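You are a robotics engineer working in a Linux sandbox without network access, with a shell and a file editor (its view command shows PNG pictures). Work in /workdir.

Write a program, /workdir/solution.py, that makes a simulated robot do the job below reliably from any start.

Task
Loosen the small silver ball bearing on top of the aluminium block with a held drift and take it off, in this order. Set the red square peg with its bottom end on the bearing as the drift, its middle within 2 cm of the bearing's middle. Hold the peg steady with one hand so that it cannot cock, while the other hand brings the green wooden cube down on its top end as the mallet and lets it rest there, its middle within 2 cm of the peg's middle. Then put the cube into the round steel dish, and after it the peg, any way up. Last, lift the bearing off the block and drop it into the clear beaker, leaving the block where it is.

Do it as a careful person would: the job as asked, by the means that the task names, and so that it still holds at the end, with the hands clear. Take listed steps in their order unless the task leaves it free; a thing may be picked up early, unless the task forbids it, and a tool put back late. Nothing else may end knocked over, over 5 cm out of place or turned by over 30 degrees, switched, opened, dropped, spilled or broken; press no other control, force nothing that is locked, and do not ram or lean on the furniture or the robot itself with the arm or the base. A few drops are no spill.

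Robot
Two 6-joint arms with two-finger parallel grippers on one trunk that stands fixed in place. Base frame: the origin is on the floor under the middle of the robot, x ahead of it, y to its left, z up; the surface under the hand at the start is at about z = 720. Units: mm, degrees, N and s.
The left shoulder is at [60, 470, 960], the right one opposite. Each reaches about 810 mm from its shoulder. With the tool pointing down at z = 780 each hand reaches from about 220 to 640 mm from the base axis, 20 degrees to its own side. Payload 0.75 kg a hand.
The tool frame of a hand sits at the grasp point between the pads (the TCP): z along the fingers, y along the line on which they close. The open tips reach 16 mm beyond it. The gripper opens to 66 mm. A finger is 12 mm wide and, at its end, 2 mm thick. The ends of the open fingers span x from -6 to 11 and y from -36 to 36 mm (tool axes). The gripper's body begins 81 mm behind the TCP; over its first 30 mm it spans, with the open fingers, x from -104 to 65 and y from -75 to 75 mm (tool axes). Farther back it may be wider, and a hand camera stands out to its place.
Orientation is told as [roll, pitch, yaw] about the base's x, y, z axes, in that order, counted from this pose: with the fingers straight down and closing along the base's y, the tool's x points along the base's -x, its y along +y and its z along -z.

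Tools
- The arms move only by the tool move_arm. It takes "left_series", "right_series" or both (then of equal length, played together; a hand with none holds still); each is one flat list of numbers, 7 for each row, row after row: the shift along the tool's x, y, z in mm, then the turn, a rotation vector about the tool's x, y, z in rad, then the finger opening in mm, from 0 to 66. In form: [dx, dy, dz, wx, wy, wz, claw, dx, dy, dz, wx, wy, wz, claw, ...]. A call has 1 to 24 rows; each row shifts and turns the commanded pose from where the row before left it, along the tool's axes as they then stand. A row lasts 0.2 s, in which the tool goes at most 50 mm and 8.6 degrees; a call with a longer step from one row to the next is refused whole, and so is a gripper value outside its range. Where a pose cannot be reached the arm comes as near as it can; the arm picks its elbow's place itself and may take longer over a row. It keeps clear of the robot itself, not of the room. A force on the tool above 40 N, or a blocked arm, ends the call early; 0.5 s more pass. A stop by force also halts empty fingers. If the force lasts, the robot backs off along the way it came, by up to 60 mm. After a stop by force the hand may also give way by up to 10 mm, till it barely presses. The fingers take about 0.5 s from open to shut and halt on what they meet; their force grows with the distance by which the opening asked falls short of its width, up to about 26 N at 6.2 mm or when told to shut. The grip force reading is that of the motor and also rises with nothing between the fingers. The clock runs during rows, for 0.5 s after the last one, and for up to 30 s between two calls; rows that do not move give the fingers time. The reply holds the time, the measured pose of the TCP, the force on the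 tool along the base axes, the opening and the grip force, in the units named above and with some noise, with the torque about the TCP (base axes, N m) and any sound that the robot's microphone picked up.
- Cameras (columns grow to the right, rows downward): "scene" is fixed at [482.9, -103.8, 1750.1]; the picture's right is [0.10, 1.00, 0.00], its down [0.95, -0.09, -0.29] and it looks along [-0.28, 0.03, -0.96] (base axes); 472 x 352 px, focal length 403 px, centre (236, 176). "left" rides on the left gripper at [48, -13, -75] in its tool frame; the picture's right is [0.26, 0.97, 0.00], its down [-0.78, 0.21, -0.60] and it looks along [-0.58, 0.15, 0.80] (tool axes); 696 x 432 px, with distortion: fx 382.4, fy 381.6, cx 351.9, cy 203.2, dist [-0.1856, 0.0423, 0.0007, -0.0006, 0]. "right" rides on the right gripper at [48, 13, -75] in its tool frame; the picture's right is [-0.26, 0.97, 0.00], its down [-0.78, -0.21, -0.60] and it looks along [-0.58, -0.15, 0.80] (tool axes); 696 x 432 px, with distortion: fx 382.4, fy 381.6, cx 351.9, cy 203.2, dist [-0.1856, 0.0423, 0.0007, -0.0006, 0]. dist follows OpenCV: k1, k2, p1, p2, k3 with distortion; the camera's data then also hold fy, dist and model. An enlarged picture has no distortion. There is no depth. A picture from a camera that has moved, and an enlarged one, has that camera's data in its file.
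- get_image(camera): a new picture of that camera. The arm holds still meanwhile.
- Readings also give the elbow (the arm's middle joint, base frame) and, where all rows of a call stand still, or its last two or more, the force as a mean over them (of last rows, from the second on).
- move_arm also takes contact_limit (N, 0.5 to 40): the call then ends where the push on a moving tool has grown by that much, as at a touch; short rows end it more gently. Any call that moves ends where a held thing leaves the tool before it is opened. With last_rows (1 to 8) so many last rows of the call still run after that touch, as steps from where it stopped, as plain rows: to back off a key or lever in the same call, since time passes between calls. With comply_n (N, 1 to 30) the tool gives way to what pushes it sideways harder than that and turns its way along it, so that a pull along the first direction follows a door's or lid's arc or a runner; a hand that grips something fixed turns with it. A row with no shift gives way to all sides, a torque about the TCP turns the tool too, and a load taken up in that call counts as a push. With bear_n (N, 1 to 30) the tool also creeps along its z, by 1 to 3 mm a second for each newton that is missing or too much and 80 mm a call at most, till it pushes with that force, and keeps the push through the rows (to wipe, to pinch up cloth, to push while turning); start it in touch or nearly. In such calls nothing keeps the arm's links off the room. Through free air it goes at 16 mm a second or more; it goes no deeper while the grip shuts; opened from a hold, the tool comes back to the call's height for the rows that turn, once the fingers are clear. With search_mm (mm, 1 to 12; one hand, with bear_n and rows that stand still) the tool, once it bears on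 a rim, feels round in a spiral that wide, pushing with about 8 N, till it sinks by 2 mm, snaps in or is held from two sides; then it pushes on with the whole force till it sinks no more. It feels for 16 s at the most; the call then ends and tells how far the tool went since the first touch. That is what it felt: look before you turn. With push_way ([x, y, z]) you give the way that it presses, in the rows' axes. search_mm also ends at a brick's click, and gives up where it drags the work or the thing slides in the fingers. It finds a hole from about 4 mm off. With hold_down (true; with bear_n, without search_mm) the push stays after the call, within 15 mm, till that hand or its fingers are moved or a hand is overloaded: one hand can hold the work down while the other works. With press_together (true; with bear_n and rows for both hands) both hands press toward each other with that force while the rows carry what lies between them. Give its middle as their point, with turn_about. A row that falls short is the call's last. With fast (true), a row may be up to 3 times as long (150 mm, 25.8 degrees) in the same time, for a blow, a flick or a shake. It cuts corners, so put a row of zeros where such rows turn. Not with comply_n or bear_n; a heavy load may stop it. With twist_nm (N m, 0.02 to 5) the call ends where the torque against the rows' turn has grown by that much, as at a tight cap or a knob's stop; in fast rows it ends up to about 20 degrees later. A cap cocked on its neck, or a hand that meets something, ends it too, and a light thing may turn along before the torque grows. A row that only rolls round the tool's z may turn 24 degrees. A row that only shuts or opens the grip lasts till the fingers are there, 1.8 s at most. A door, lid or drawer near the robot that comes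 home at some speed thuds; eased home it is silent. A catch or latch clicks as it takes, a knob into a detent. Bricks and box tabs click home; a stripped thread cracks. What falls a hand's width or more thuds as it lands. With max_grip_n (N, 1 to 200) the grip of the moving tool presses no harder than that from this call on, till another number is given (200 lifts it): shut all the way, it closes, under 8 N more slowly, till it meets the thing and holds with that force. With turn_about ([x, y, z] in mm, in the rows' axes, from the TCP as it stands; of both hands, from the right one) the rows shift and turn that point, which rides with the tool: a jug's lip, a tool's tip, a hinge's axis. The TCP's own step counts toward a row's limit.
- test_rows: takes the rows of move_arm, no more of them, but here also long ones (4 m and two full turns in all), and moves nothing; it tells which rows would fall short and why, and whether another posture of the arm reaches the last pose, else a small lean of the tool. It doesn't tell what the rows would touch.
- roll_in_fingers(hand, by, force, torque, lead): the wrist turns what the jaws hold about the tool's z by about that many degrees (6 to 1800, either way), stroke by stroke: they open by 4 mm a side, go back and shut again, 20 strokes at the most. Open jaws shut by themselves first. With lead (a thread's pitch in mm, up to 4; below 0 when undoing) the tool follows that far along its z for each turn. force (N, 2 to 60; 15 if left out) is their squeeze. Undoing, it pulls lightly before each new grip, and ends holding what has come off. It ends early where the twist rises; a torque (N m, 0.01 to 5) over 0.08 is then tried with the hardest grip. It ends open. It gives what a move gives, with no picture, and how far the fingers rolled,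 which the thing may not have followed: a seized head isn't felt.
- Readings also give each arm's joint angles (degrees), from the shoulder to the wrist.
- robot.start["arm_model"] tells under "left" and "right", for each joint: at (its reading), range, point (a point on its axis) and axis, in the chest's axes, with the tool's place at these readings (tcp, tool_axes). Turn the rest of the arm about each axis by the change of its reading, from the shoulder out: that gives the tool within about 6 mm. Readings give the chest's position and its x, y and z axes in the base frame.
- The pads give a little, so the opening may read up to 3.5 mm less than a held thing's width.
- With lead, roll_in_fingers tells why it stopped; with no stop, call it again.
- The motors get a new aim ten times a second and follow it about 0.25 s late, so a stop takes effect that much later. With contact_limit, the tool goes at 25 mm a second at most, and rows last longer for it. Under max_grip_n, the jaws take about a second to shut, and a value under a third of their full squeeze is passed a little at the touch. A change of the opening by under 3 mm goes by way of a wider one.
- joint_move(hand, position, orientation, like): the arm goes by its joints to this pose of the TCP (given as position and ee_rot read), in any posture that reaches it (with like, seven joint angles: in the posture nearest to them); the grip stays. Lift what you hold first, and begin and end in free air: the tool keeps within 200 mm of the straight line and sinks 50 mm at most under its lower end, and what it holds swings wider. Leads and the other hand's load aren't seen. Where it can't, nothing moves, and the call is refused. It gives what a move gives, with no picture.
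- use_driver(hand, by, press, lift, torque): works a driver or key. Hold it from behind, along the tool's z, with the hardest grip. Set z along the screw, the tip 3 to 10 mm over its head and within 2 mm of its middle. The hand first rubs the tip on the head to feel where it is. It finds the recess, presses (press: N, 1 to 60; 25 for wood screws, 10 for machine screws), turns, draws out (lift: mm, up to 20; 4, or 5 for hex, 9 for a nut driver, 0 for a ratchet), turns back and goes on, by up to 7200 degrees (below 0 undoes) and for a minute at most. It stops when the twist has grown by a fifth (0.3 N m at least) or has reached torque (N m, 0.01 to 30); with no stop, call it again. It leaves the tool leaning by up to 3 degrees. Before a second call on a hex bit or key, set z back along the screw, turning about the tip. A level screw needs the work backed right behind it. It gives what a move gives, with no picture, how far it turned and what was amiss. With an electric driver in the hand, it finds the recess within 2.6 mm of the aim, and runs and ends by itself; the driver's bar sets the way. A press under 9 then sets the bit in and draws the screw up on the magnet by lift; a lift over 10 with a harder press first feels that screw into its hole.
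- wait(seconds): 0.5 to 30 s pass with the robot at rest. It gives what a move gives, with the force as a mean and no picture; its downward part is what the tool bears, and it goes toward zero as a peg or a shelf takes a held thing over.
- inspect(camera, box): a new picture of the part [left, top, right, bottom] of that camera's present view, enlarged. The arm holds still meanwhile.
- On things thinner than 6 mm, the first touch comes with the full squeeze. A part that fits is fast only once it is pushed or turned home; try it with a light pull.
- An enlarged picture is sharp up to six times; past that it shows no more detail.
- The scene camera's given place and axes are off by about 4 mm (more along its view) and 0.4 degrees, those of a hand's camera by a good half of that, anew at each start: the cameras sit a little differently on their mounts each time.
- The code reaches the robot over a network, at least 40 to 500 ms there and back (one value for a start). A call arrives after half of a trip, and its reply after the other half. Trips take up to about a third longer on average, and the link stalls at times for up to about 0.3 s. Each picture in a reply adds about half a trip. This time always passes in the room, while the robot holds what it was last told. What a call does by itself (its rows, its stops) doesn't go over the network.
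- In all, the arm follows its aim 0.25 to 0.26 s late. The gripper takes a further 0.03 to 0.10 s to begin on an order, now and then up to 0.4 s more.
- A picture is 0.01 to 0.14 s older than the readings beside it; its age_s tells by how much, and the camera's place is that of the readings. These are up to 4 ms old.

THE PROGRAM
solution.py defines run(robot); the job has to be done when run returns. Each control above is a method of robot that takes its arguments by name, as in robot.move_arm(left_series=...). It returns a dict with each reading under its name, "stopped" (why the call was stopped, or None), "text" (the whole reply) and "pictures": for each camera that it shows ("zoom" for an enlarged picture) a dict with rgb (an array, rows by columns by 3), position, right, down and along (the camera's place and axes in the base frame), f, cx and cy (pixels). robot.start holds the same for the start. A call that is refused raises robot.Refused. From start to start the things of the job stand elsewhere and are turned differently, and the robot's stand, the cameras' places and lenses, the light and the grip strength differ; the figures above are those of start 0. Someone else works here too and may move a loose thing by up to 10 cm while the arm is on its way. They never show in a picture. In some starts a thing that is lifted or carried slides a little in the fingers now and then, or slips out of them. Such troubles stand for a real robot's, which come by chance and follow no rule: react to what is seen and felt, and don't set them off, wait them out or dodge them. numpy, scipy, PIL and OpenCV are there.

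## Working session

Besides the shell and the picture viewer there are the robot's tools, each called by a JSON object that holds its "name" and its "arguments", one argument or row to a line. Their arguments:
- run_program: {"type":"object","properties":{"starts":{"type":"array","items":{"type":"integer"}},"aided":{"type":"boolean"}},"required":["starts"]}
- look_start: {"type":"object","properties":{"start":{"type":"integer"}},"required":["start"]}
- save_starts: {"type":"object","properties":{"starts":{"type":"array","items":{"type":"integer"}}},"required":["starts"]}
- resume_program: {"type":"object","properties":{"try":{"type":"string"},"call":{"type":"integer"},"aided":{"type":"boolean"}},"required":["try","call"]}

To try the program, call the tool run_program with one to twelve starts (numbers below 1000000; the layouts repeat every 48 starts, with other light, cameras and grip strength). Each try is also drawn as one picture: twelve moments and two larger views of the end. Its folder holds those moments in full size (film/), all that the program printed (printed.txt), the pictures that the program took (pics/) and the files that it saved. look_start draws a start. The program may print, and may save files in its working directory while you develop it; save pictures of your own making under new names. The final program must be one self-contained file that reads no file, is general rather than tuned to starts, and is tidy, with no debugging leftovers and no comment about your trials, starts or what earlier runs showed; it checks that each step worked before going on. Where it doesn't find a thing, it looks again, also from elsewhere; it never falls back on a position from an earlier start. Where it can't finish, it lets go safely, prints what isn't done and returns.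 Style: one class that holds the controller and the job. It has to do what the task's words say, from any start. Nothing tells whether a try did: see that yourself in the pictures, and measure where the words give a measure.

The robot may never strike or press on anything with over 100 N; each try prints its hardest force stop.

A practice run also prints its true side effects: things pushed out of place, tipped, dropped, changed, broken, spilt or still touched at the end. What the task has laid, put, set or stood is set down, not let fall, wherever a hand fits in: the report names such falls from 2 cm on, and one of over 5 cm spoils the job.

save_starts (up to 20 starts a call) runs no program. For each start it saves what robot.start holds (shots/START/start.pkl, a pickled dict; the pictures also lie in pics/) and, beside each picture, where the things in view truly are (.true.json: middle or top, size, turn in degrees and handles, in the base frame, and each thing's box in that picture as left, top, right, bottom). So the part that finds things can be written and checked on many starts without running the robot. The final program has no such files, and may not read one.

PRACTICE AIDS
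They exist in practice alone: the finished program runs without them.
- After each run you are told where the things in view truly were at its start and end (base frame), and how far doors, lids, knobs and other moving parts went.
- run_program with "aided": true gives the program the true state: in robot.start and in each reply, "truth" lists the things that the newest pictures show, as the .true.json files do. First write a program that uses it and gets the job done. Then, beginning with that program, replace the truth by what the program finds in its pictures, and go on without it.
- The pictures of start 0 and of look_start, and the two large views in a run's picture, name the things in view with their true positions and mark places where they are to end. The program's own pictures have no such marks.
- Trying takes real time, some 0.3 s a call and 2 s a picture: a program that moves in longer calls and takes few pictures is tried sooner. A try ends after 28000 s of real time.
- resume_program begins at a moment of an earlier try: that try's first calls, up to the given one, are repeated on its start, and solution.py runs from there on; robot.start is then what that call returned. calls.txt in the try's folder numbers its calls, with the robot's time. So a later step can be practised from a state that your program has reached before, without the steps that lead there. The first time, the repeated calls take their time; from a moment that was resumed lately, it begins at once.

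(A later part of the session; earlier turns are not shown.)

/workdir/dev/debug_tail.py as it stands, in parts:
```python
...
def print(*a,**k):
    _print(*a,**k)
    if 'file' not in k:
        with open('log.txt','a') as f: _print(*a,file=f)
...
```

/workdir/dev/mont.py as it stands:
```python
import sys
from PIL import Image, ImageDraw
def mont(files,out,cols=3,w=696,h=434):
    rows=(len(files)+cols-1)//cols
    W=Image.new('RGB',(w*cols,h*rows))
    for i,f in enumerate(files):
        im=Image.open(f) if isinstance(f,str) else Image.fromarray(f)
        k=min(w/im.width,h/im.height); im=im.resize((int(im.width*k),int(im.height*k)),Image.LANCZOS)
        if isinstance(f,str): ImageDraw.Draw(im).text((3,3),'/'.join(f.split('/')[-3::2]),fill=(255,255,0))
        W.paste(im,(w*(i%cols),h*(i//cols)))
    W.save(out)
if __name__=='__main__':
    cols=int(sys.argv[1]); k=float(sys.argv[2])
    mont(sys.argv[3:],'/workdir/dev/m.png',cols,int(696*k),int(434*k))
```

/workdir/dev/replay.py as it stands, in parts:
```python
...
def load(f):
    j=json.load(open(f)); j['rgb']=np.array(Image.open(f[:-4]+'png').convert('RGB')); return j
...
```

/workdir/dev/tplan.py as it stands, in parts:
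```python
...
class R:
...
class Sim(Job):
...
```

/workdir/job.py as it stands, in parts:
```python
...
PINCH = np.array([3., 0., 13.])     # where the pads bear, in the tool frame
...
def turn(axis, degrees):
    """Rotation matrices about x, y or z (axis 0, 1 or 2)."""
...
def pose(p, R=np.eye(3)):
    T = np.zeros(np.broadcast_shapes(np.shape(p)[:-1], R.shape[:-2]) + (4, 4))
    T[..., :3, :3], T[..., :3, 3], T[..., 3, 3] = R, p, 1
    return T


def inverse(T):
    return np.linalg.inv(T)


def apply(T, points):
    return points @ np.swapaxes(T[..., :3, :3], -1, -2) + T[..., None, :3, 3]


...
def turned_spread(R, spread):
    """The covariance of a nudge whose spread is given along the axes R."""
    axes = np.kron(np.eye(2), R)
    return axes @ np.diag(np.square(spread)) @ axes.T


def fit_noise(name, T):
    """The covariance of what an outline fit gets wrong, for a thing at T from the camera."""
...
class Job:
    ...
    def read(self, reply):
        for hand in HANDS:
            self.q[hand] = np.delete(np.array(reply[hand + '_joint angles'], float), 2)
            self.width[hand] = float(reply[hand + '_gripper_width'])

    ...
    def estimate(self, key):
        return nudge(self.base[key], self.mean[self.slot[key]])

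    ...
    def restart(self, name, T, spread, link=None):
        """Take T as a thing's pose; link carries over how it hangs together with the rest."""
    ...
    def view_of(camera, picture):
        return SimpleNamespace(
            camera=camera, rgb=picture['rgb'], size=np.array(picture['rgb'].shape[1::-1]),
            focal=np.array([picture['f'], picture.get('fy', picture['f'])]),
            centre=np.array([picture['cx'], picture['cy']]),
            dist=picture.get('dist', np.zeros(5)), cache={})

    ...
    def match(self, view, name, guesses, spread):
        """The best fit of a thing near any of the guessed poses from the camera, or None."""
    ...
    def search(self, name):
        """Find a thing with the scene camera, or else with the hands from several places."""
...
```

{"name": "run_program", "arguments": {
  "starts": [4841,5322,6043,7244,8445,9646,10847,12000,13201,14402,15603,16804]
}}

```text
start 4841: the program ran to its end; ended at 409 s after 199 calls; force stops 0; side effects: none; picture: runs/027_start4841/film.png
truly, at the start (base frame, mm): square peg middle [526.0, -68.0, 757.0], turned 95.0 degrees; ball bearing middle [470.0, -100.0, 769.0], turned -90.0 degrees; wooden cube middle [555.0, -235.0, 740.0], turned 24.0 degrees; steel parts dish middle [307.0, -249.0, 741.0], turned -89.0 degrees; lab beaker middle [385.0, 116.0, 767.0], turned -46.0 degrees; aluminium block middle [470.0, -100.0, 743.0], turned -90.0 degrees
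truly, at the end (base frame, mm): square peg middle [286.0, -233.0, 771.0], turned 150.0 degrees; ball bearing middle [392.0, 118.0, 727.0], turned -126.0 degrees; wooden cube middle [329.0, -258.0, 754.0], turned 150.0 degrees; steel parts dish middle [307.0, -249.0, 741.0], turned -89.0 degrees; lab beaker middle [385.0, 116.0, 767.0], turned -46.0 degrees; log book middle [508.0, 760.0, 1060.0], turned -88.0 degrees; computer tower middle [510.0, 762.0, 888.0], turned -90.0 degrees; video lead middle [666.0, 407.0, 755.0]
The job is done.

start 5322: the program ran to its end; ended at 442 s after 202 calls; force stops 0; side effects: none; picture: runs/027_start5322/film.png
truly, at the start (base frame, mm): square peg middle [478.0, 94.0, 757.0], turned -113.0 degrees; ball bearing middle [420.0, -50.0, 769.0], turned -90.0 degrees; wooden cube middle [486.0, -177.0, 740.0], turned -83.0 degrees; steel parts dish middle [287.0, -85.0, 741.0], turned 16.0 degrees; lab beaker middle [250.0, 202.0, 767.0], turned 2.0 degrees; aluminium block middle [420.0, -50.0, 743.0], turned -90.0 degrees
truly, at the end (base frame, mm): square peg middle [312.0, -72.0, 771.0], turned -150.0 degrees; ball bearing middle [252.0, 204.0, 727.0], turned -110.0 degrees; wooden cube middle [268.0, -97.0, 754.0], turned -150.0 degrees; steel parts dish middle [287.0, -85.0, 741.0], turned 16.0 degrees; lab beaker middle [250.0, 202.0, 767.0], turned 2.0 degrees; log book middle [458.0, 810.0, 1060.0], turned -88.0 degrees; video lead middle [616.0, 458.0, 755.0]; computer tower middle [460.0, 812.0, 888.0], turned -90.0 degrees
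The job is done.

start 6043: the program ran to its end; ended at 429 s after 230 calls; force stops 0; side effects: none; picture: runs/027_start6043/film.png
truly, at the start (base frame, mm): square peg middle [359.0, 67.0, 757.0], turned 19.0 degrees; ball bearing middle [470.0, 0.0, 769.0], turned -90.0 degrees; wooden cube middle [547.0, -241.0, 740.0], turned -131.0 degrees; steel parts dish middle [307.0, -285.0, 741.0], turned 100.0 degrees; lab beaker middle [352.0, 194.0, 767.0], turned 1.0 degrees; aluminium block middle [470.0, 0.0, 743.0], turned -90.0 degrees
truly, at the end (base frame, mm): square peg middle [322.0, -307.0, 771.0], turned 30.0 degrees; ball bearing middle [355.0, 192.0, 727.0], turned -85.0 degrees; wooden cube middle [299.0, -266.0, 754.0], turned 29.0 degrees; steel parts dish middle [307.0, -285.0, 741.0], turned 100.0 degrees; lab beaker middle [352.0, 194.0, 767.0], turned 1.0 degrees; log book middle [508.0, 860.0, 1060.0], turned -88.0 degrees; video lead middle [666.0, 508.0, 755.0]
The job is done.

start 7244: the program ran to its end; ended at 475 s after 210 calls; force stops 0; side effects: none; picture: runs/027_start7244/film.png
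truly, at the start (base frame, mm): square peg middle [444.0, 194.0, 757.0], turned 126.0 degrees; ball bearing middle [470.0, 0.0, 769.0], turned -90.0 degrees; wooden cube middle [519.0, -190.0, 740.0], turned 9.0 degrees; steel parts dish middle [323.0, -240.0, 741.0], turned 143.0 degrees; lab beaker middle [391.0, 106.0, 767.0], turned 120.0 degrees; aluminium block middle [470.0, 0.0, 743.0], turned -90.0 degrees
truly, at the end (base frame, mm): square peg middle [336.0, -263.0, 771.0], turned -61.0 degrees; ball bearing middle [391.0, 108.0, 727.0], turned -80.0 degrees; wooden cube middle [311.0, -219.0, 754.0], turned 29.0 degrees; steel parts dish middle [323.0, -240.0, 741.0], turned 143.0 degrees; lab beaker middle [391.0, 106.0, 767.0], turned 120.0 degrees; log book middle [508.0, 860.0, 1060.0], turned -88.0 degrees; video lead middle [666.0, 508.0, 755.0]
The job is done.

start 8445: the program ran to its end; ended at 356 s after 194 calls; force stops 0; side effects: none; picture: runs/027_start8445/film.png
truly, at the start (base frame, mm): square peg middle [335.0, 37.0, 757.0], turned -7.0 degrees; ball bearing middle [420.0, -50.0, 769.0], turned -90.0 degrees; wooden cube middle [477.0, -150.0, 740.0], turned -24.0 degrees; steel parts dish middle [317.0, -251.0, 741.0], turned -15.0 degrees; lab beaker middle [341.0, 166.0, 767.0], turned 131.0 degrees; aluminium block middle [420.0, -50.0, 743.0], turned -90.0 degrees
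truly, at the end (base frame, mm): square peg middle [341.0, -262.0, 771.0], turned 60.0 degrees; ball bearing middle [335.0, 174.0, 727.0], turned 150.0 degrees; wooden cube middle [297.0, -237.0, 754.0], turned 60.0 degrees; steel parts dish middle [317.0, -251.0, 741.0], turned -15.0 degrees; lab beaker middle [341.0, 166.0, 767.0], turned 131.0 degrees; log book middle [458.0, 810.0, 1060.0], turned -88.0 degrees; video lead middle [616.0, 457.0, 755.0]; computer tower middle [460.0, 812.0, 888.0], turned -90.0 degrees
The job is done.

start 9646: the program ran to its end; ended at 489 s after 224 calls; force stops 0; side effects: none; picture: runs/027_start9646/film.png
truly, at the start (base frame, mm): square peg middle [422.0, 124.0, 757.0], turned 67.0 degrees; ball bearing middle [420.0, -50.0, 769.0], turned -90.0 degrees; wooden cube middle [505.0, -358.0, 740.0], turned -41.0 degrees; steel parts dish middle [278.0, -139.0, 741.0], turned 107.0 degrees; lab beaker middle [258.0, 162.0, 767.0], turned -48.0 degrees; aluminium block middle [420.0, -50.0, 743.0], turned -90.0 degrees
truly, at the end (base frame, mm): square peg middle [265.0, -115.0, 771.0], turned 120.0 degrees; ball bearing middle [256.0, 164.0, 727.0], turned -90.0 degrees; wooden cube middle [291.0, -156.0, 754.0], turned 30.0 degrees; steel parts dish middle [278.0, -139.0, 741.0], turned 107.0 degrees; lab beaker middle [258.0, 162.0, 767.0], turned -48.0 degrees; log book middle [458.0, 810.0, 1060.0], turned -88.0 degrees; video lead middle [616.0, 458.0, 755.0]; computer tower middle [460.0, 812.0, 888.0], turned -90.0 degrees
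Setback: the cube has been moved.
The job is done.

start 10847: the program ran to its end; ended at 454 s after 246 calls; force stops 0; side effects: none; picture: runs/027_start10847/film.png
truly, at the start (base frame, mm): square peg middle [475.0, -32.0, 757.0], turned 23.0 degrees; ball bearing middle [420.0, -50.0, 769.0], turned -90.0 degrees; wooden cube middle [468.0, -180.0, 740.0], turned 54.0 degrees; steel parts dish middle [276.0, -177.0, 741.0], turned 38.0 degrees; lab beaker middle [295.0, 160.0, 767.0], turned -39.0 degrees; aluminium block middle [420.0, -50.0, 743.0], turned -90.0 degrees
truly, at the end (base frame, mm): square peg middle [299.0, -189.0, 771.0], turned 59.0 degrees; ball bearing middle [299.0, 156.0, 727.0], turned -90.0 degrees; wooden cube middle [256.0, -164.0, 754.0], turned 79.0 degrees; steel parts dish middle [276.0, -177.0, 741.0], turned 38.0 degrees; lab beaker middle [295.0, 160.0, 767.0], turned -39.0 degrees; log book middle [458.0, 810.0, 1060.0], turned -88.0 degrees; video lead middle [616.0, 457.0, 755.0]; computer tower middle [460.0, 812.0, 888.0], turned -90.0 degrees
Setback: the right arm was stopped (stopped in row 18 (right hand): the held thing left the tool; the commanded pose is now the measured one).
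The job is done.

start 12000: the program ran to its end; ended at 411 s after 201 calls; force stops 0; side effects: none; picture: runs/027_start12000/film.png
truly, at the start (base frame, mm): square peg middle [329.0, 151.0, 757.0], turned -165.0 degrees; ball bearing middle [420.0, -100.0, 769.0], turned -90.0 degrees; wooden cube middle [492.0, -194.0, 740.0], turned -63.0 degrees; steel parts dish middle [346.0, -297.0, 741.0], turned -156.0 degrees; lab beaker middle [265.0, -49.0, 767.0], turned -141.0 degrees; aluminium block middle [420.0, -100.0, 743.0], turned -90.0 degrees; computer mouse middle [720.0, -190.0, 739.0], turned -98.0 degrees
truly, at the end (base frame, mm): square peg middle [371.0, -310.0, 771.0], turned -31.0 degrees; ball bearing middle [265.0, -49.0, 727.0], turned -85.0 degrees; wooden cube middle [326.0, -285.0, 754.0], turned 60.0 degrees; steel parts dish middle [346.0, -297.0, 741.0], turned -156.0 degrees; lab beaker middle [265.0, -49.0, 767.0], turned -141.0 degrees; log book middle [458.0, 760.0, 1060.0], turned -88.0 degrees; computer tower middle [460.0, 762.0, 888.0], turned -90.0 degrees; video lead middle [616.0, 408.0, 755.0]
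The job is done.

start 13201: the program ran to its end; ended at 423 s after 199 calls; force stops 0; side effects: none; picture: runs/027_start13201/film.png
truly, at the start (base frame, mm): square peg middle [529.0, 158.0, 757.0], turned -50.0 degrees; ball bearing middle [470.0, 0.0, 769.0], turned -90.0 degrees; wooden cube middle [573.0, -292.0, 740.0], turned 77.0 degrees; steel parts dish middle [308.0, -146.0, 741.0], turned -101.0 degrees; lab beaker middle [349.0, 30.0, 767.0], turned -145.0 degrees; aluminium block middle [470.0, 0.0, 743.0], turned -90.0 degrees
truly, at the end (base frame, mm): square peg middle [286.0, -134.0, 771.0], turned 151.0 degrees; ball bearing middle [336.0, 45.0, 727.0], turned 151.0 degrees; wooden cube middle [329.0, -159.0, 754.0], turned -30.0 degrees; steel parts dish middle [308.0, -146.0, 741.0], turned -101.0 degrees; lab beaker middle [349.0, 30.0, 767.0], turned -145.0 degrees; log book middle [508.0, 860.0, 1060.0], turned -88.0 degrees; video lead middle [666.0, 508.0, 755.0]
The job is done.

start 14402: the program ran to its end; ended at 426 s after 203 calls; force stops 0; side effects: none; picture: runs/027_start14402/film.png
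truly, at the start (base frame, mm): square peg middle [363.0, 132.0, 757.0], turned 96.0 degrees; ball bearing middle [420.0, -50.0, 769.0], turned -90.0 degrees; wooden cube middle [484.0, -209.0, 740.0], turned -62.0 degrees; steel parts dish middle [276.0, -253.0, 741.0], turned -17.0 degrees; lab beaker middle [246.0, 59.0, 767.0], turned -18.0 degrees; aluminium block middle [420.0, -50.0, 743.0], turned -90.0 degrees
truly, at the end (base frame, mm): square peg middle [265.0, -230.0, 771.0], turned -151.0 degrees; ball bearing middle [248.0, 59.0, 727.0], turned -85.0 degrees; wooden cube middle [289.0, -273.0, 754.0], turned -61.0 degrees; steel parts dish middle [276.0, -253.0, 741.0], turned -17.0 degrees; lab beaker middle [246.0, 59.0, 767.0], turned -18.0 degrees; log book middle [458.0, 810.0, 1060.0], turned -88.0 degrees; video lead middle [616.0, 458.0, 755.0]; computer tower middle [460.0, 812.0, 888.0], turned -90.0 degrees
The job is done.

start 15603: the program ran to its end; ended at 455 s after 213 calls; force stops 0; side effects: none; picture: runs/027_start15603/film.png
truly, at the start (base frame, mm): square peg middle [394.0, -60.0, 757.0], turned -44.0 degrees; ball bearing middle [470.0, -100.0, 769.0], turned -90.0 degrees; wooden cube middle [500.0, -338.0, 740.0], turned -133.0 degrees; steel parts dish middle [353.0, -372.0, 741.0], turned 140.0 degrees; lab beaker middle [288.0, -47.0, 767.0], turned -69.0 degrees; aluminium block middle [470.0, -100.0, 743.0], turned -90.0 degrees
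truly, at the end (base frame, mm): square peg middle [343.0, -349.0, 771.0], turned -61.0 degrees; ball bearing middle [287.0, -56.0, 727.0], turned -92.0 degrees; wooden cube middle [367.0, -391.0, 754.0], turned -61.0 degrees; steel parts dish middle [353.0, -372.0, 741.0], turned 140.0 degrees; lab beaker middle [288.0, -47.0, 767.0], turned -69.0 degrees; log book middle [508.0, 760.0, 1060.0], turned -88.0 degrees; computer tower middle [510.0, 762.0, 888.0], turned -90.0 degrees; video lead middle [666.0, 407.0, 755.0]
Setback: the cube has been moved.
The job is done.

start 16804: the program ran to its end; ended at 463 s after 202 calls; force stops 0; side effects: none; picture: runs/027_start16804/film.png
truly, at the start (base frame, mm): square peg middle [466.0, 81.0, 757.0], turned -43.0 degrees; ball bearing middle [420.0, -50.0, 769.0], turned -90.0 degrees; wooden cube middle [474.0, -332.0, 740.0], turned -23.0 degrees; steel parts dish middle [296.0, -232.0, 741.0], turned -105.0 degrees; lab beaker middle [283.0, 204.0, 767.0], turned -114.0 degrees; aluminium block middle [420.0, -50.0, 743.0], turned -90.0 degrees
truly, at the end (base frame, mm): square peg middle [276.0, -217.0, 771.0], turned -30.0 degrees; ball bearing middle [280.0, 203.0, 727.0], turned -89.0 degrees; wooden cube middle [316.0, -242.0, 754.0], turned 60.0 degrees; steel parts dish middle [296.0, -232.0, 741.0], turned -105.0 degrees; lab beaker middle [283.0, 204.0, 767.0], turned -114.0 degrees; log book middle [458.0, 810.0, 1060.0], turned -88.0 degrees; video lead middle [616.0, 457.0, 755.0]; computer tower middle [460.0, 812.0, 888.0], turned -90.0 degrees
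The job is done.
```

```bash
cd /workdir && ls runs/027_start10847 runs/027_start10847/film; grep -n -i "stop\|joint_move\|wait" runs/027_start10847/calls.txt | cut -c1-200; ls runs/027_start10847/pics | grep png | tr '\n' ' '
```

```text
runs/027_start10847:
calls.txt
film
film.png
pics
printed.txt
solution.py

runs/027_start10847/film:
00_0s.png
01_12s.png
02_37s.png
03_69s.png
04_93s.png
05_128s.png
06_161s.png
07_213s.png
08_259s.png
09_356s.png
10_407s.png
11_454s.png
1:1 2.5 s joint_move
2:2 5.0 s joint_move
72:72 137.2 s joint_move
73:73 138.8 s wait
118:118 215.3 s wait
000_left.png 000_right.png 000_scene.png 004_scene.png 005_zoom.png 006_scene.png 007_zoom.png 008_scene.png 009_zoom.png 010_scene.png 011_zoom.png 012_scene.png 013_zoom.png 014_zoom.png 015_left.png 016_right.png 021_scene.png 022_right.png 025_right.png 028_right.png 032_right.png 035_scene.png 036_right.png 038_right.png 046_right.png 049_right.png 055_zoom.png 061_scene.png 062_left.png 065_left.png 068_left.png 071_left.png 074_scene.png 075_right.png 077_right.png 081_right.png 083_right.png 087_right.png 096_zoom.png 097_zoom.png 098_zoom.png 099_scene.png 100_zoom.png 101_zoom.png 102_zoom.png 103_zoom.png 104_left.png 105_right.png 108_scene.png 109_right.png 111_right.png 116_right.png 118_right.png 120_right.png 124_right.png 127_scene.png 128_right.png 130_right.png 137_right.png 139_right.png 143_right.png 145_scene.png 146_zoom.png 147_right.png 149_right.png 152_right.png 156_right.png 159_scene.png 160_right.png 162_right.png 171_right.png 173_right.png 180_left.png 186_zoom.png 189_scene.png 190_right.png 193_right.png 197_right.png 199_right.png 203_right.png 206_right.png 209_scene.png 210_right.png 212_right.png 221_right.png 223_right.png 227_zoom.png 228_zoom.png 232_scene.png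 233_left.png 236_left.png 240_left.png 244_left.png 249_left.png 257_left.png 260_scene.png 261_left.png 263_left.png 271_zoom.png 272_zoom.png 273_zoom.png 274_zoom.png 275_zoom.png 276_zoom.png 277_zoom.png 278_left.png 279_right.png 
```

View /workdir/runs/027_start10847/film.png

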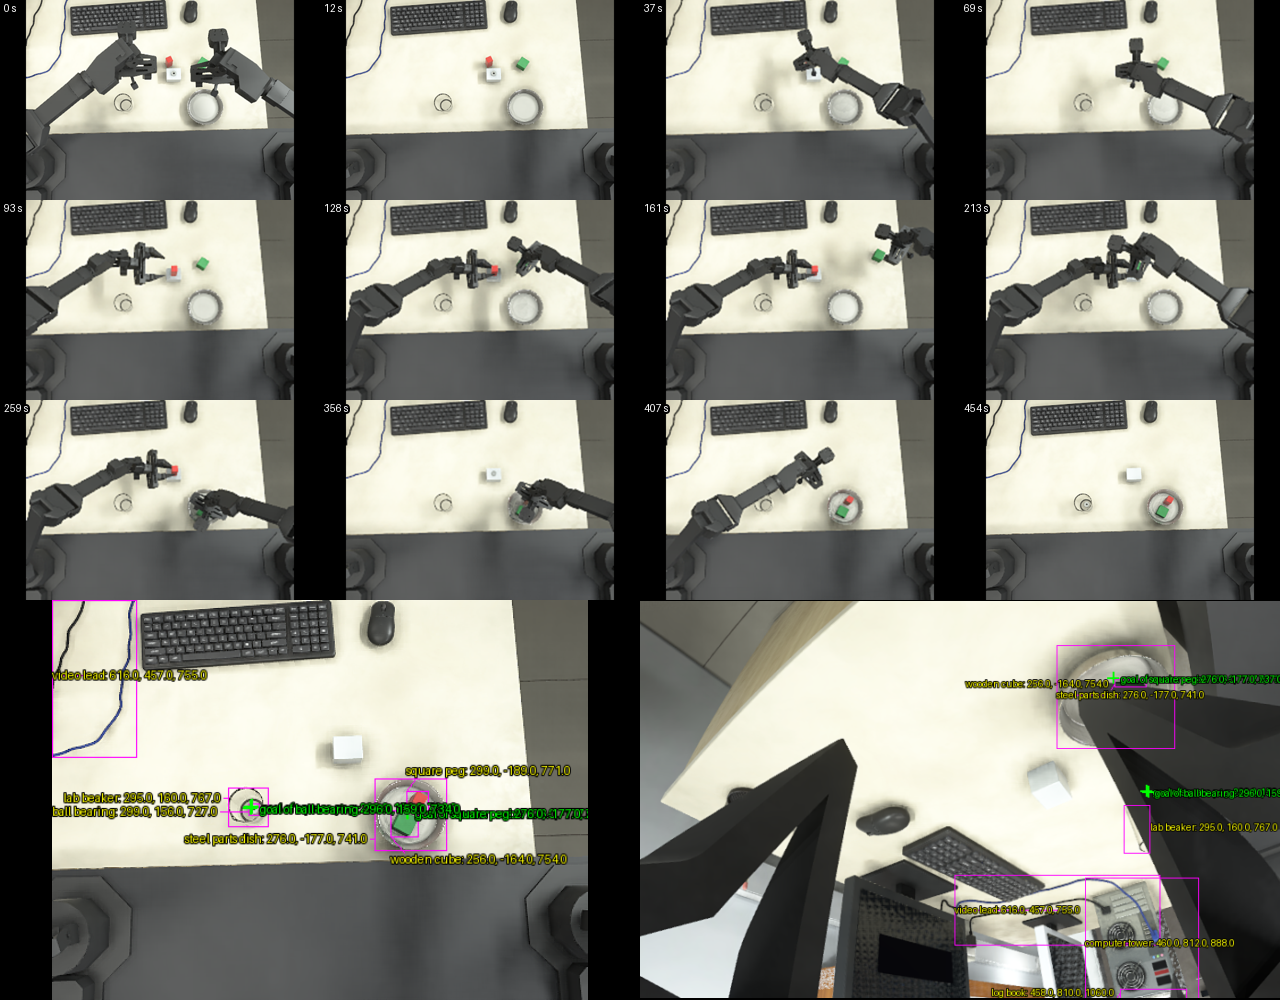

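```bash
cd /workdir && cat > dev/strikes.py <<'E'
import sys,glob,os,re,cv2,numpy as np
from mont import mont
ims=[]
for d in sys.argv[1:]:
    calls=[l.split() for l in open(d+'/calls.txt')]
    pics=sorted(p for p in glob.glob(d+'/pics/*.png') if not os.path.basename(p).startswith('000'))
    shots=[int(c[0]) for c in calls if c[3] in('get_image','inspect')]
    assert len(shots)==len(pics),(len(shots),len(pics))
    waits=[(int(c[0]),float(c[1])-float(calls[int(c[0])-2][1])) for c in calls if c[3]=='wait']
    n=[w for w,dt in waits if calls[w][3]=='get_image' and dt>1.9][-1]
    i=shots.index(n+1); mallet='right' if 'right' in pics[i] else 'left'; holder={'right':'left','left':'right'}[mallet]
    before=[p for p in pics[:i] if holder in os.path.basename(p)]
    print(d,n)
    for p in (before[-1] if 'Setback' not in open(d+'/printed.txt').read() else before[-1],pics[i]):
        im=cv2.imread(p)[...,::-1].copy(); cv2.putText(im,d.split('start')[1],(5,40),0,1.3,(255,0,0),3); ims.append(im)
mont(ims,'/workdir/dev/m.png',6,320,199)
E
python3 dev/strikes.py runs/027_*; cp dev/m.png dev/m1.png; python3 - <<'E'
import sys; sys.path.insert(0,'/workdir/dev')
import cv2; from mont import mont
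mont([cv2.imread(f'/workdir/runs/027_start10847/pics/{n}.png')[...,::-1].copy() for n in('083_right','087_right','099_scene','100_zoom')],'/workdir/dev/m2.png',4,400,280)
E
```

```text
runs/027_start10847 118
runs/027_start12000 94
runs/027_start13201 89
runs/027_start14402 92
runs/027_start15603 106
runs/027_start16804 90
runs/027_start4841 90
runs/027_start5322 92
runs/027_start6043 123
runs/027_start7244 99
runs/027_start8445 88
runs/027_start9646 114
```

View /workdir/dev/m1.png

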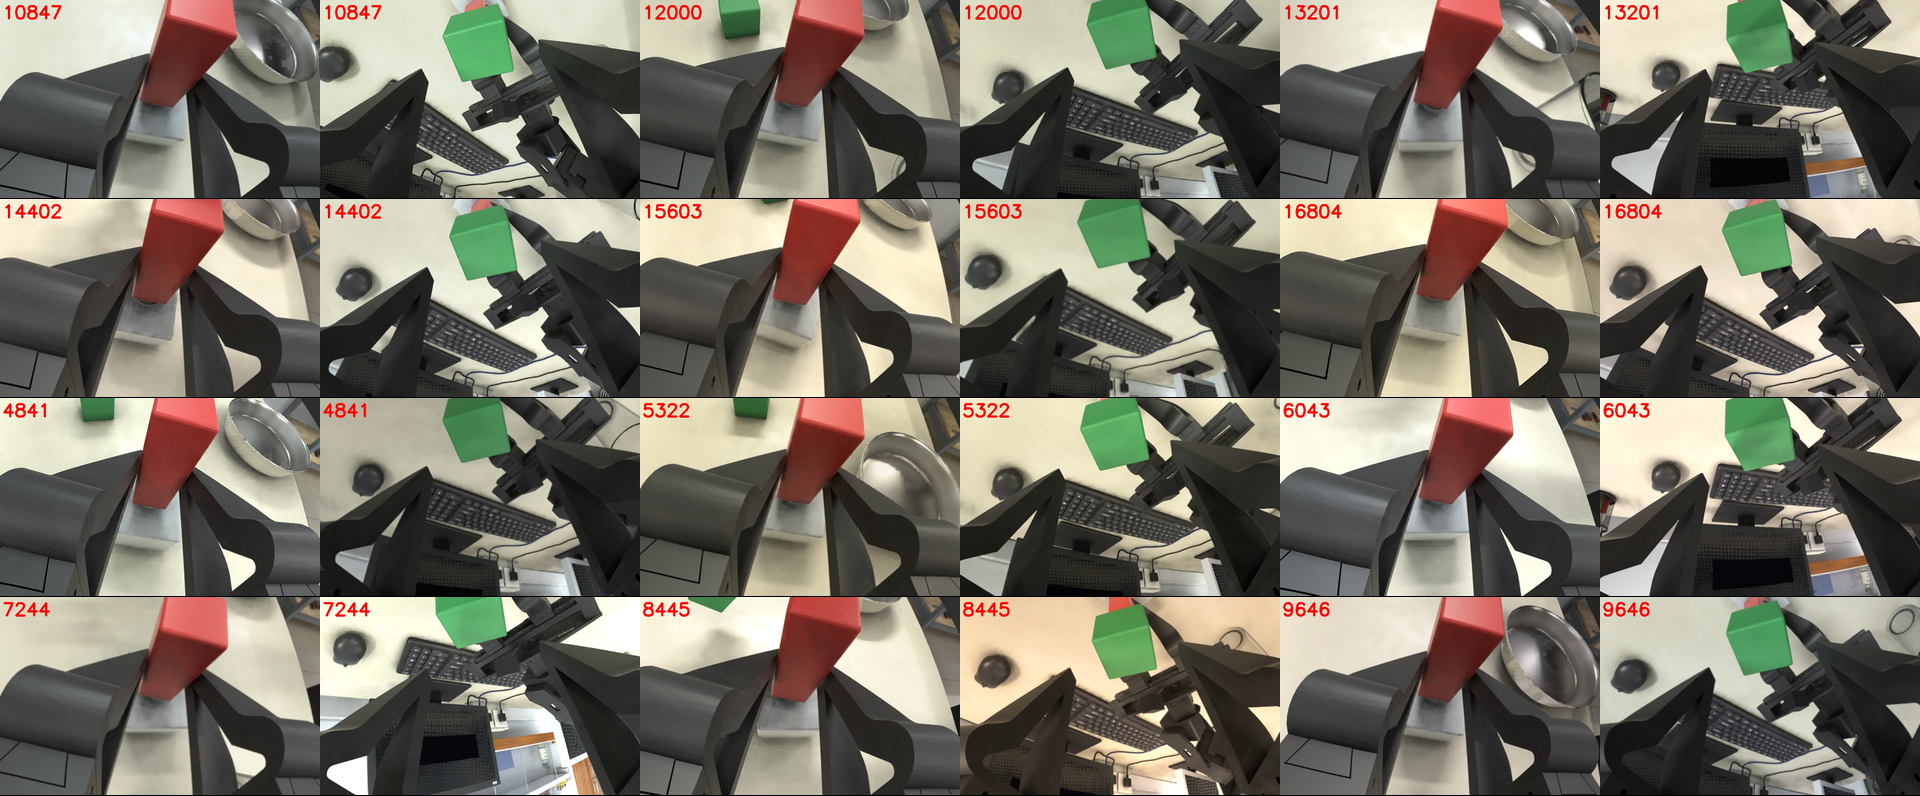

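View /workdir/dev/m2.png

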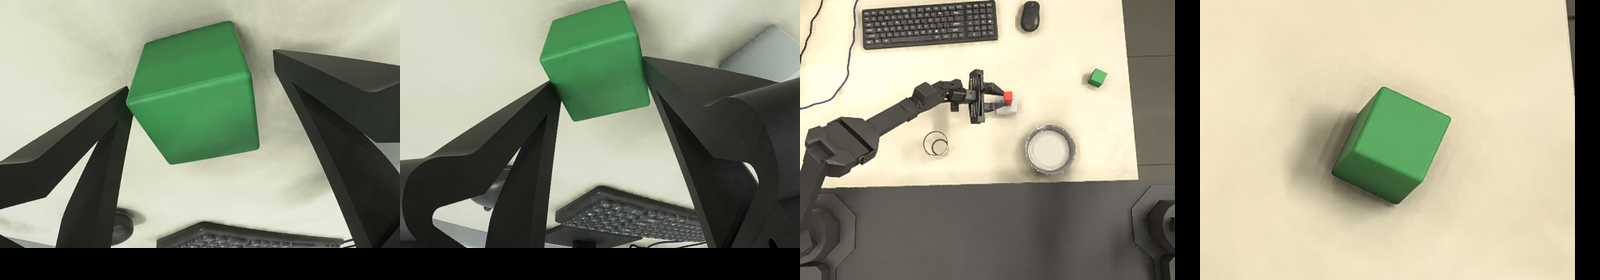

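```bash
cd /workdir/dev && export OMP_NUM_THREADS=1 OPENBLAS_NUM_THREADS=1; python3 - <<'E'
import glob,re,numpy as np
out=[]
for f in sorted(glob.glob('/workdir/runs/01[6-9]_*/log.txt')+glob.glob('/workdir/runs/02*/log.txt')):
    prev=None; name=None; n=0; seq=[]
    def flush():
        if seq:
            a=np.array(seq); z0={'cube':7.2,'peg':16}.get(name)
            d=np.r_[a[0,2]-z0,np.linalg.norm(np.diff(a,axis=0),axis=1)]
            out.append((f.split('/')[3],name,d))
    for l in open(f):
        m=re.search(r'GRASP \w+ (\w+)',l)
        if m: flush(); name=m.group(1); seq=[]
        m=re.search(r'grip \[([^\]]*)\]',l)
        if m and name!='bearing': seq.append([float(x) for x in m.group(1).split()])
    flush()
print(len(out),'carries')
for r,n,d in out:
    if np.abs(d).max()>5.5: print(r,n,d.round().astype(int))
E
python3 - <<'E'
import sys; sys.path[:0]=['/workdir','/workdir/dev']
from tplan import *; from replay import load
j=Sim(R(pickle.load(open('/workdir/shots/47/start.pkl','rb'))))
for n in('087','124','156'):
    v=j.view_of('right',load(f'/workdir/runs/027_start10847/pics/{n}_right.png')); j.width['right']=39
    mount=j.estimate(('right','mount')); j.load['right']='cube'; j.restart('cube',pose([3,0,7],turn(1,15)),[1]*6)
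    g=[inverse(mount)@pose([3,0,z],turn(1,a)) for z in(7,17,27,37) for a in range(0,90,15)]
    f=j.match(v,'cube',g,turned_spread(mount[:3,:3].T,[6,1,6,2,10,2])+fit_noise('cube',g[0])); G=mount@f.pose
    print(n,round(f.quality,2),G[:3,3],apply(inverse(G),PINCH[None]))
E
```

```text
239 carries
018_start164 cube [10  0  0  0]
018_start168 cube [9 0 0 0]
018_start169 cube [11  0  0  0]
018_start170 cube [25  0  0  0]
018_start170 cube [9 0 0 0]
018_start170 peg [26  0  0  0]
018_start172 cube [11  0  0  0]
018_start174 cube [7 0 0 0]
018_start176 cube [10  0  0  0]
018_start180 cube [8 6 0 0]
018_start181 cube [10  0  0  0]
018_start182 cube [8 2 1 0]
019_start192 cube [10  0  0  0]
019_start193 cube [10  0  0  0]
019_start194 cube [10]
019_start195 cube [9 0 0 0]
019_start197 cube [10  0  0  0]
019_start198 cube [8 1 0 0 0]
019_start199 cube [15  0  0]
019_start199 cube [9 1 0 0]
019_start200 cube [8 0 0 0]
020_start195 cube [8 0 0 0]
020_start199 cube [9 1 0 0]
020_start201 cube [10  0  0  0]
020_start202 cube [11  7  0  0]
020_start203 peg [11  0  0  0]
020_start203 cube [8 0 0 0 0 0]
020_start204 cube [9 1 0 0]
020_start205 cube [9]
020_start206 peg [24  0  0]
020_start206 peg [11  0  0  0]
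020_start206 cube [10  0  0  0]
020_start207 cube [9 0 0 0]
021_start209 cube [8 5 0 0]
021_start210 cube [0 8 0 0]
021_start210 cube [10  0  0  0]
021_start211 cube [10  0  0  0]
021_start212 cube [7 0 0 0]
021_start213 cube [10  0  0  0]
021_start214 cube [7 0 0 0]
021_start215 cube [10  2  1  0]
021_start216 cube [10  0  0  0]
021_start217 peg [17  0  0  0]
021_start217 cube [9 3 0 0]
021_start218 cube [9 0 0 0]
021_start219 cube [8 0 0 0]
021_start220 cube [10  0  0  0]
026_start221 cube [9 1 0 0]
026_start222 peg [16  0  4  0]
026_start222 cube [9 1 4 0]
026_start222 peg [26  1  1  1]
026_start223 cube [8 0 0 0]
026_start224 cube [10  0  0  0]
026_start225 cube [11  6  0  0]
026_start226 peg [14  3  4  0]
026_start226 cube [10  0  0  0]
026_start227 cube [9 0 0]
026_start227 cube [11  0  0  0]
026_start228 cube [ 9 10  0  0]
026_start229 cube [10  0  0  0]
026_start230 cube [9 0 0 0]
026_start231 cube [10  9  0  0]
026_start232 cube [9 3 0 0]Traceback (most recent call last):
  File "<stdin>", line 5, in <module>
  File "/workdir/dev/replay.py", line 10, in load
    j=json.load(open(f)); j['rgb']=np.array(Image.open(f[:-4]+'png').convert('RGB')); return j
    return loads(fp.read(),
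                 ~~~~~~~^^
  File "<frozen codecs>", line 325, in decode
UnicodeDecodeError: 'utf-8' codec can't decode byte 0x89 in position 0: invalid start byte
```

```bash
cd /workdir/dev && export OMP_NUM_THREADS=1 OPENBLAS_NUM_THREADS=1; python3 - <<'E'
import sys; sys.path[:0]=['/workdir','/workdir/dev']
from replay import load; from tplan import *
j=Sim(R(pickle.load(open('/workdir/shots/47/start.pkl','rb'))))
for n in('083','087','120','124','128','130','156','160'):
    v=j.view_of('right',load(f'/workdir/runs/027_start10847/pics/{n}_right.json')); j.width['right']=39 if n not in('083','120') else 66
    mount=j.estimate(('right','mount')); j.load['right']='cube'; j.restart('cube',pose([3,0,7],turn(1,15)),[1]*6)
    g=[inverse(mount)@pose([3,0,z],turn(1,a)) for z in(7,17,27,37) for a in range(0,90,15)]
    f=j.match(v,'cube',g,turned_spread(mount[:3,:3].T,[6,1,6,2,10,2])+fit_noise('cube',g[0])); G=mount@f.pose
    print(n,round(f.quality,2),G[:3,3],apply(inverse(G),PINCH[None]))
E
sed -n 66,74p /workdir/runs/027_start10847/calls.txt; sed -n 1,3p /workdir/runs/027_start10847/calls.txt;  grep -n "grip \[" /workdir/runs/013_start99/printed.txt | cut -c1-170 | tail -22
```

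```text
083 0.88 [ 4. -0.  3.] [[-2.  0. 10.]]
087 0.88 [ 9.  0. 27.] [[ -3.  -0. -15.]]
120 0.88 [ 4. -0.  3.] [[-2.  0. 10.]]
124 0.87 [4. 0. 3.] [[-2. -0. 10.]]
128 0.87 [4. 0. 3.] [[-2. -0. 10.]]
130 0.85 [4. 0. 3.] [[-2. -0. 10.]]
156 0.85 [5. 0. 5.] [[-3. -0.  8.]]
160 0.87 [5. 0. 5.] [[-3. -0.  8.]]
66 125.0 s move_arm
67 125.1 s get_image
68 127.9 s move_arm
69 131.1 s move_arm
70 131.2 s get_image
71 136.4 s move_arm
72 137.2 s joint_move
73 138.8 s wait
74 142.0 s move_arm
1 2.5 s joint_move
2 5.0 s joint_move
3 5.1 s get_image
299:[684 1449s] look l  | peg 0.78/1, bear 0.79/1 |  pe[7 0 0]t90 be[7 1 1] cu[ 6 -1  0] grip [ 3.8  0.  13.1][115.9]
301:[686 1452s] look l table | peg 0.76/1, bear 0.65/2 |  pe[7 0 0]t89 be[7 1 1] cu[ 6 -1  0] grip [ 3.4  0.1 13.6][115.8]
303:[692 1463s] look l  | peg 0.76/0, bloc 0.67/0, bear! 0.42/8 |  pe[8 0 0]t89 be[7 1 1] cu[ 6 -1  0] grip [ 3.5  0.1 13.5][116.]
314:[716 1517s] look l  | peg! 0.11/3, peg! 0.15/2 |  pe[  2 -19  47]t90 be[7 1 1] cu[ 6 -1  0] grip [ 3.1  0.  14.4][109.7]
324:[740 1566s] look l  | peg 0.76/0, cube 0.78/1 |  pe[7 0 0]t90 be[7 1 1] cu[ 7 -1  0] grip [ 4.2  0.1 11.8][111.]
326:[742 1570s] look l table | peg 0.88/1, bloc 0.68/1, bear 0.75/1 |  pe[8 1 0]t89 be[7 1 1] cu[ 7 -1  0] grip [ 4.5  0.1 12.1][110.2]
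328:[748 1580s] look l  | peg 0.81/1, bloc 0.68/3, bear 0.53/6 |  pe[ 7  0 -1]t90 be[7 1 1] cu[ 7 -1  0] grip [ 4.8  0.2 12.6][109.1]
336:[768 1629s] look l  | peg 0.80/1, bloc 0.71/1, bear 0.80/1 |  pe[ 8  0 -1]t90 be[7 1 1] cu[ 7 -1 -1] grip [ 5.2  0.2 12.4][109.5]
338:[770 1632s] look l table | peg 0.80/0, bear 0.77/1 |  pe[8 0 0]t91 be[7 1 1] cu[ 7 -1 -1] grip [ 5.1  0.2 12.6][109.3]
340:[776 1643s] look l  | peg 0.81/0, bloc 0.69/3, bear 0.52/7 |  pe[ 8  1 -1]t92 be[7 1 1] cu[ 7 -1 -1] grip [ 5.1  0.3 12.6][109.3]
348:[796 1692s] look l  | peg 0.80/1, bloc 0.65/2, bear 0.79/1 |  pe[ 7  0 -1]t90 be[7 1 1] cu[ 7 -1 -1] grip [ 4.5  0.2 12.2][109.1]
350:[798 1696s] look l table | peg 0.80/0, bloc 0.72/1, bear 0.77/1 |  pe[8 0 0]t91 be[8 1 1] cu[ 7 -1 -1] grip [ 4.4  0.2 12.4][108.9]
352:[804 1706s] look l  | peg 0.80/0, bloc 0.64/2, bear! 0.45/7 |  pe[ 8  0 -1]t91 be[8 1 1] cu[ 7 -1 -1] grip [ 4.4  0.3 12.4][108.9]
365:[837 1770s] look l  | peg 0.80/0, bear 0.80/1 |  pe[ 8 -1  0]t90 be[7 1 1] cu[ 7 -1 -1] grip [ 2.3  0.2 11.9][109.1]
367:[839 1774s] look l table | peg 0.80/0, bear 0.77/0 |  pe[ 8 -1  0]t91 be[7 1 1] cu[ 7 -1 -1] grip [ 2.3  0.2 12. ][108.9]
369:[845 1784s] look l  | peg 0.81/0, bloc 0.66/1, bear 0.54/6 |  pe[ 8  0 -1]t91 be[7 1 1] cu[ 7 -1 -1] grip [ 2.3  0.2 12. ][109.]
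379:[870 1840s] look l  | peg 0.88/0, bear 0.80/4 |  pe[ 8 -1  0]t90 be[7 1 2] cu[ 7 -1 -1] grip [ 0.5  0.1 10.5][110.]
381:[872 1844s] look l table | peg 0.72/1, bloc 0.68/2, bear 0.74/1 |  pe[ 8 -1  1]t90 be[7 1 2] cu[ 7 -1 -1] grip [ 0.   0.1 10.5][110.8]
384:[879 1856s] look l  | peg 0.72/0, bloc 0.65/1, bear! 0.41/5 |  pe[ 8 -1  1]t89 be[7 1 2] cu[ 7 -1 -1] grip [-0.2  0.1 10.7][110.9]
392:[900 1906s] look l  | peg 0.81/1, bloc 0.75/0, bear 0.80/0 |  pe[ 8 -1  0]t91 be[7 1 2] cu[ 7 -1 -1] grip [ 2.5  0.2 14.8][109.]
394:[902 1910s] look l table | peg 0.80/0, bloc 0.70/2, bear 0.76/1 |  pe[9 0 0]t91 be[7 1 2] cu[ 7 -1 -1] grip [ 2.4  0.2 14.7][108.8]
396:[908 1920s] look l  | peg 0.81/0, bloc 0.64/8, bear 0.52/7 |  pe[ 9  0 -1]t91 be[7 1 2] cu[ 7 -1 -1] grip [ 2.4  0.2 14.7][108.8]
```

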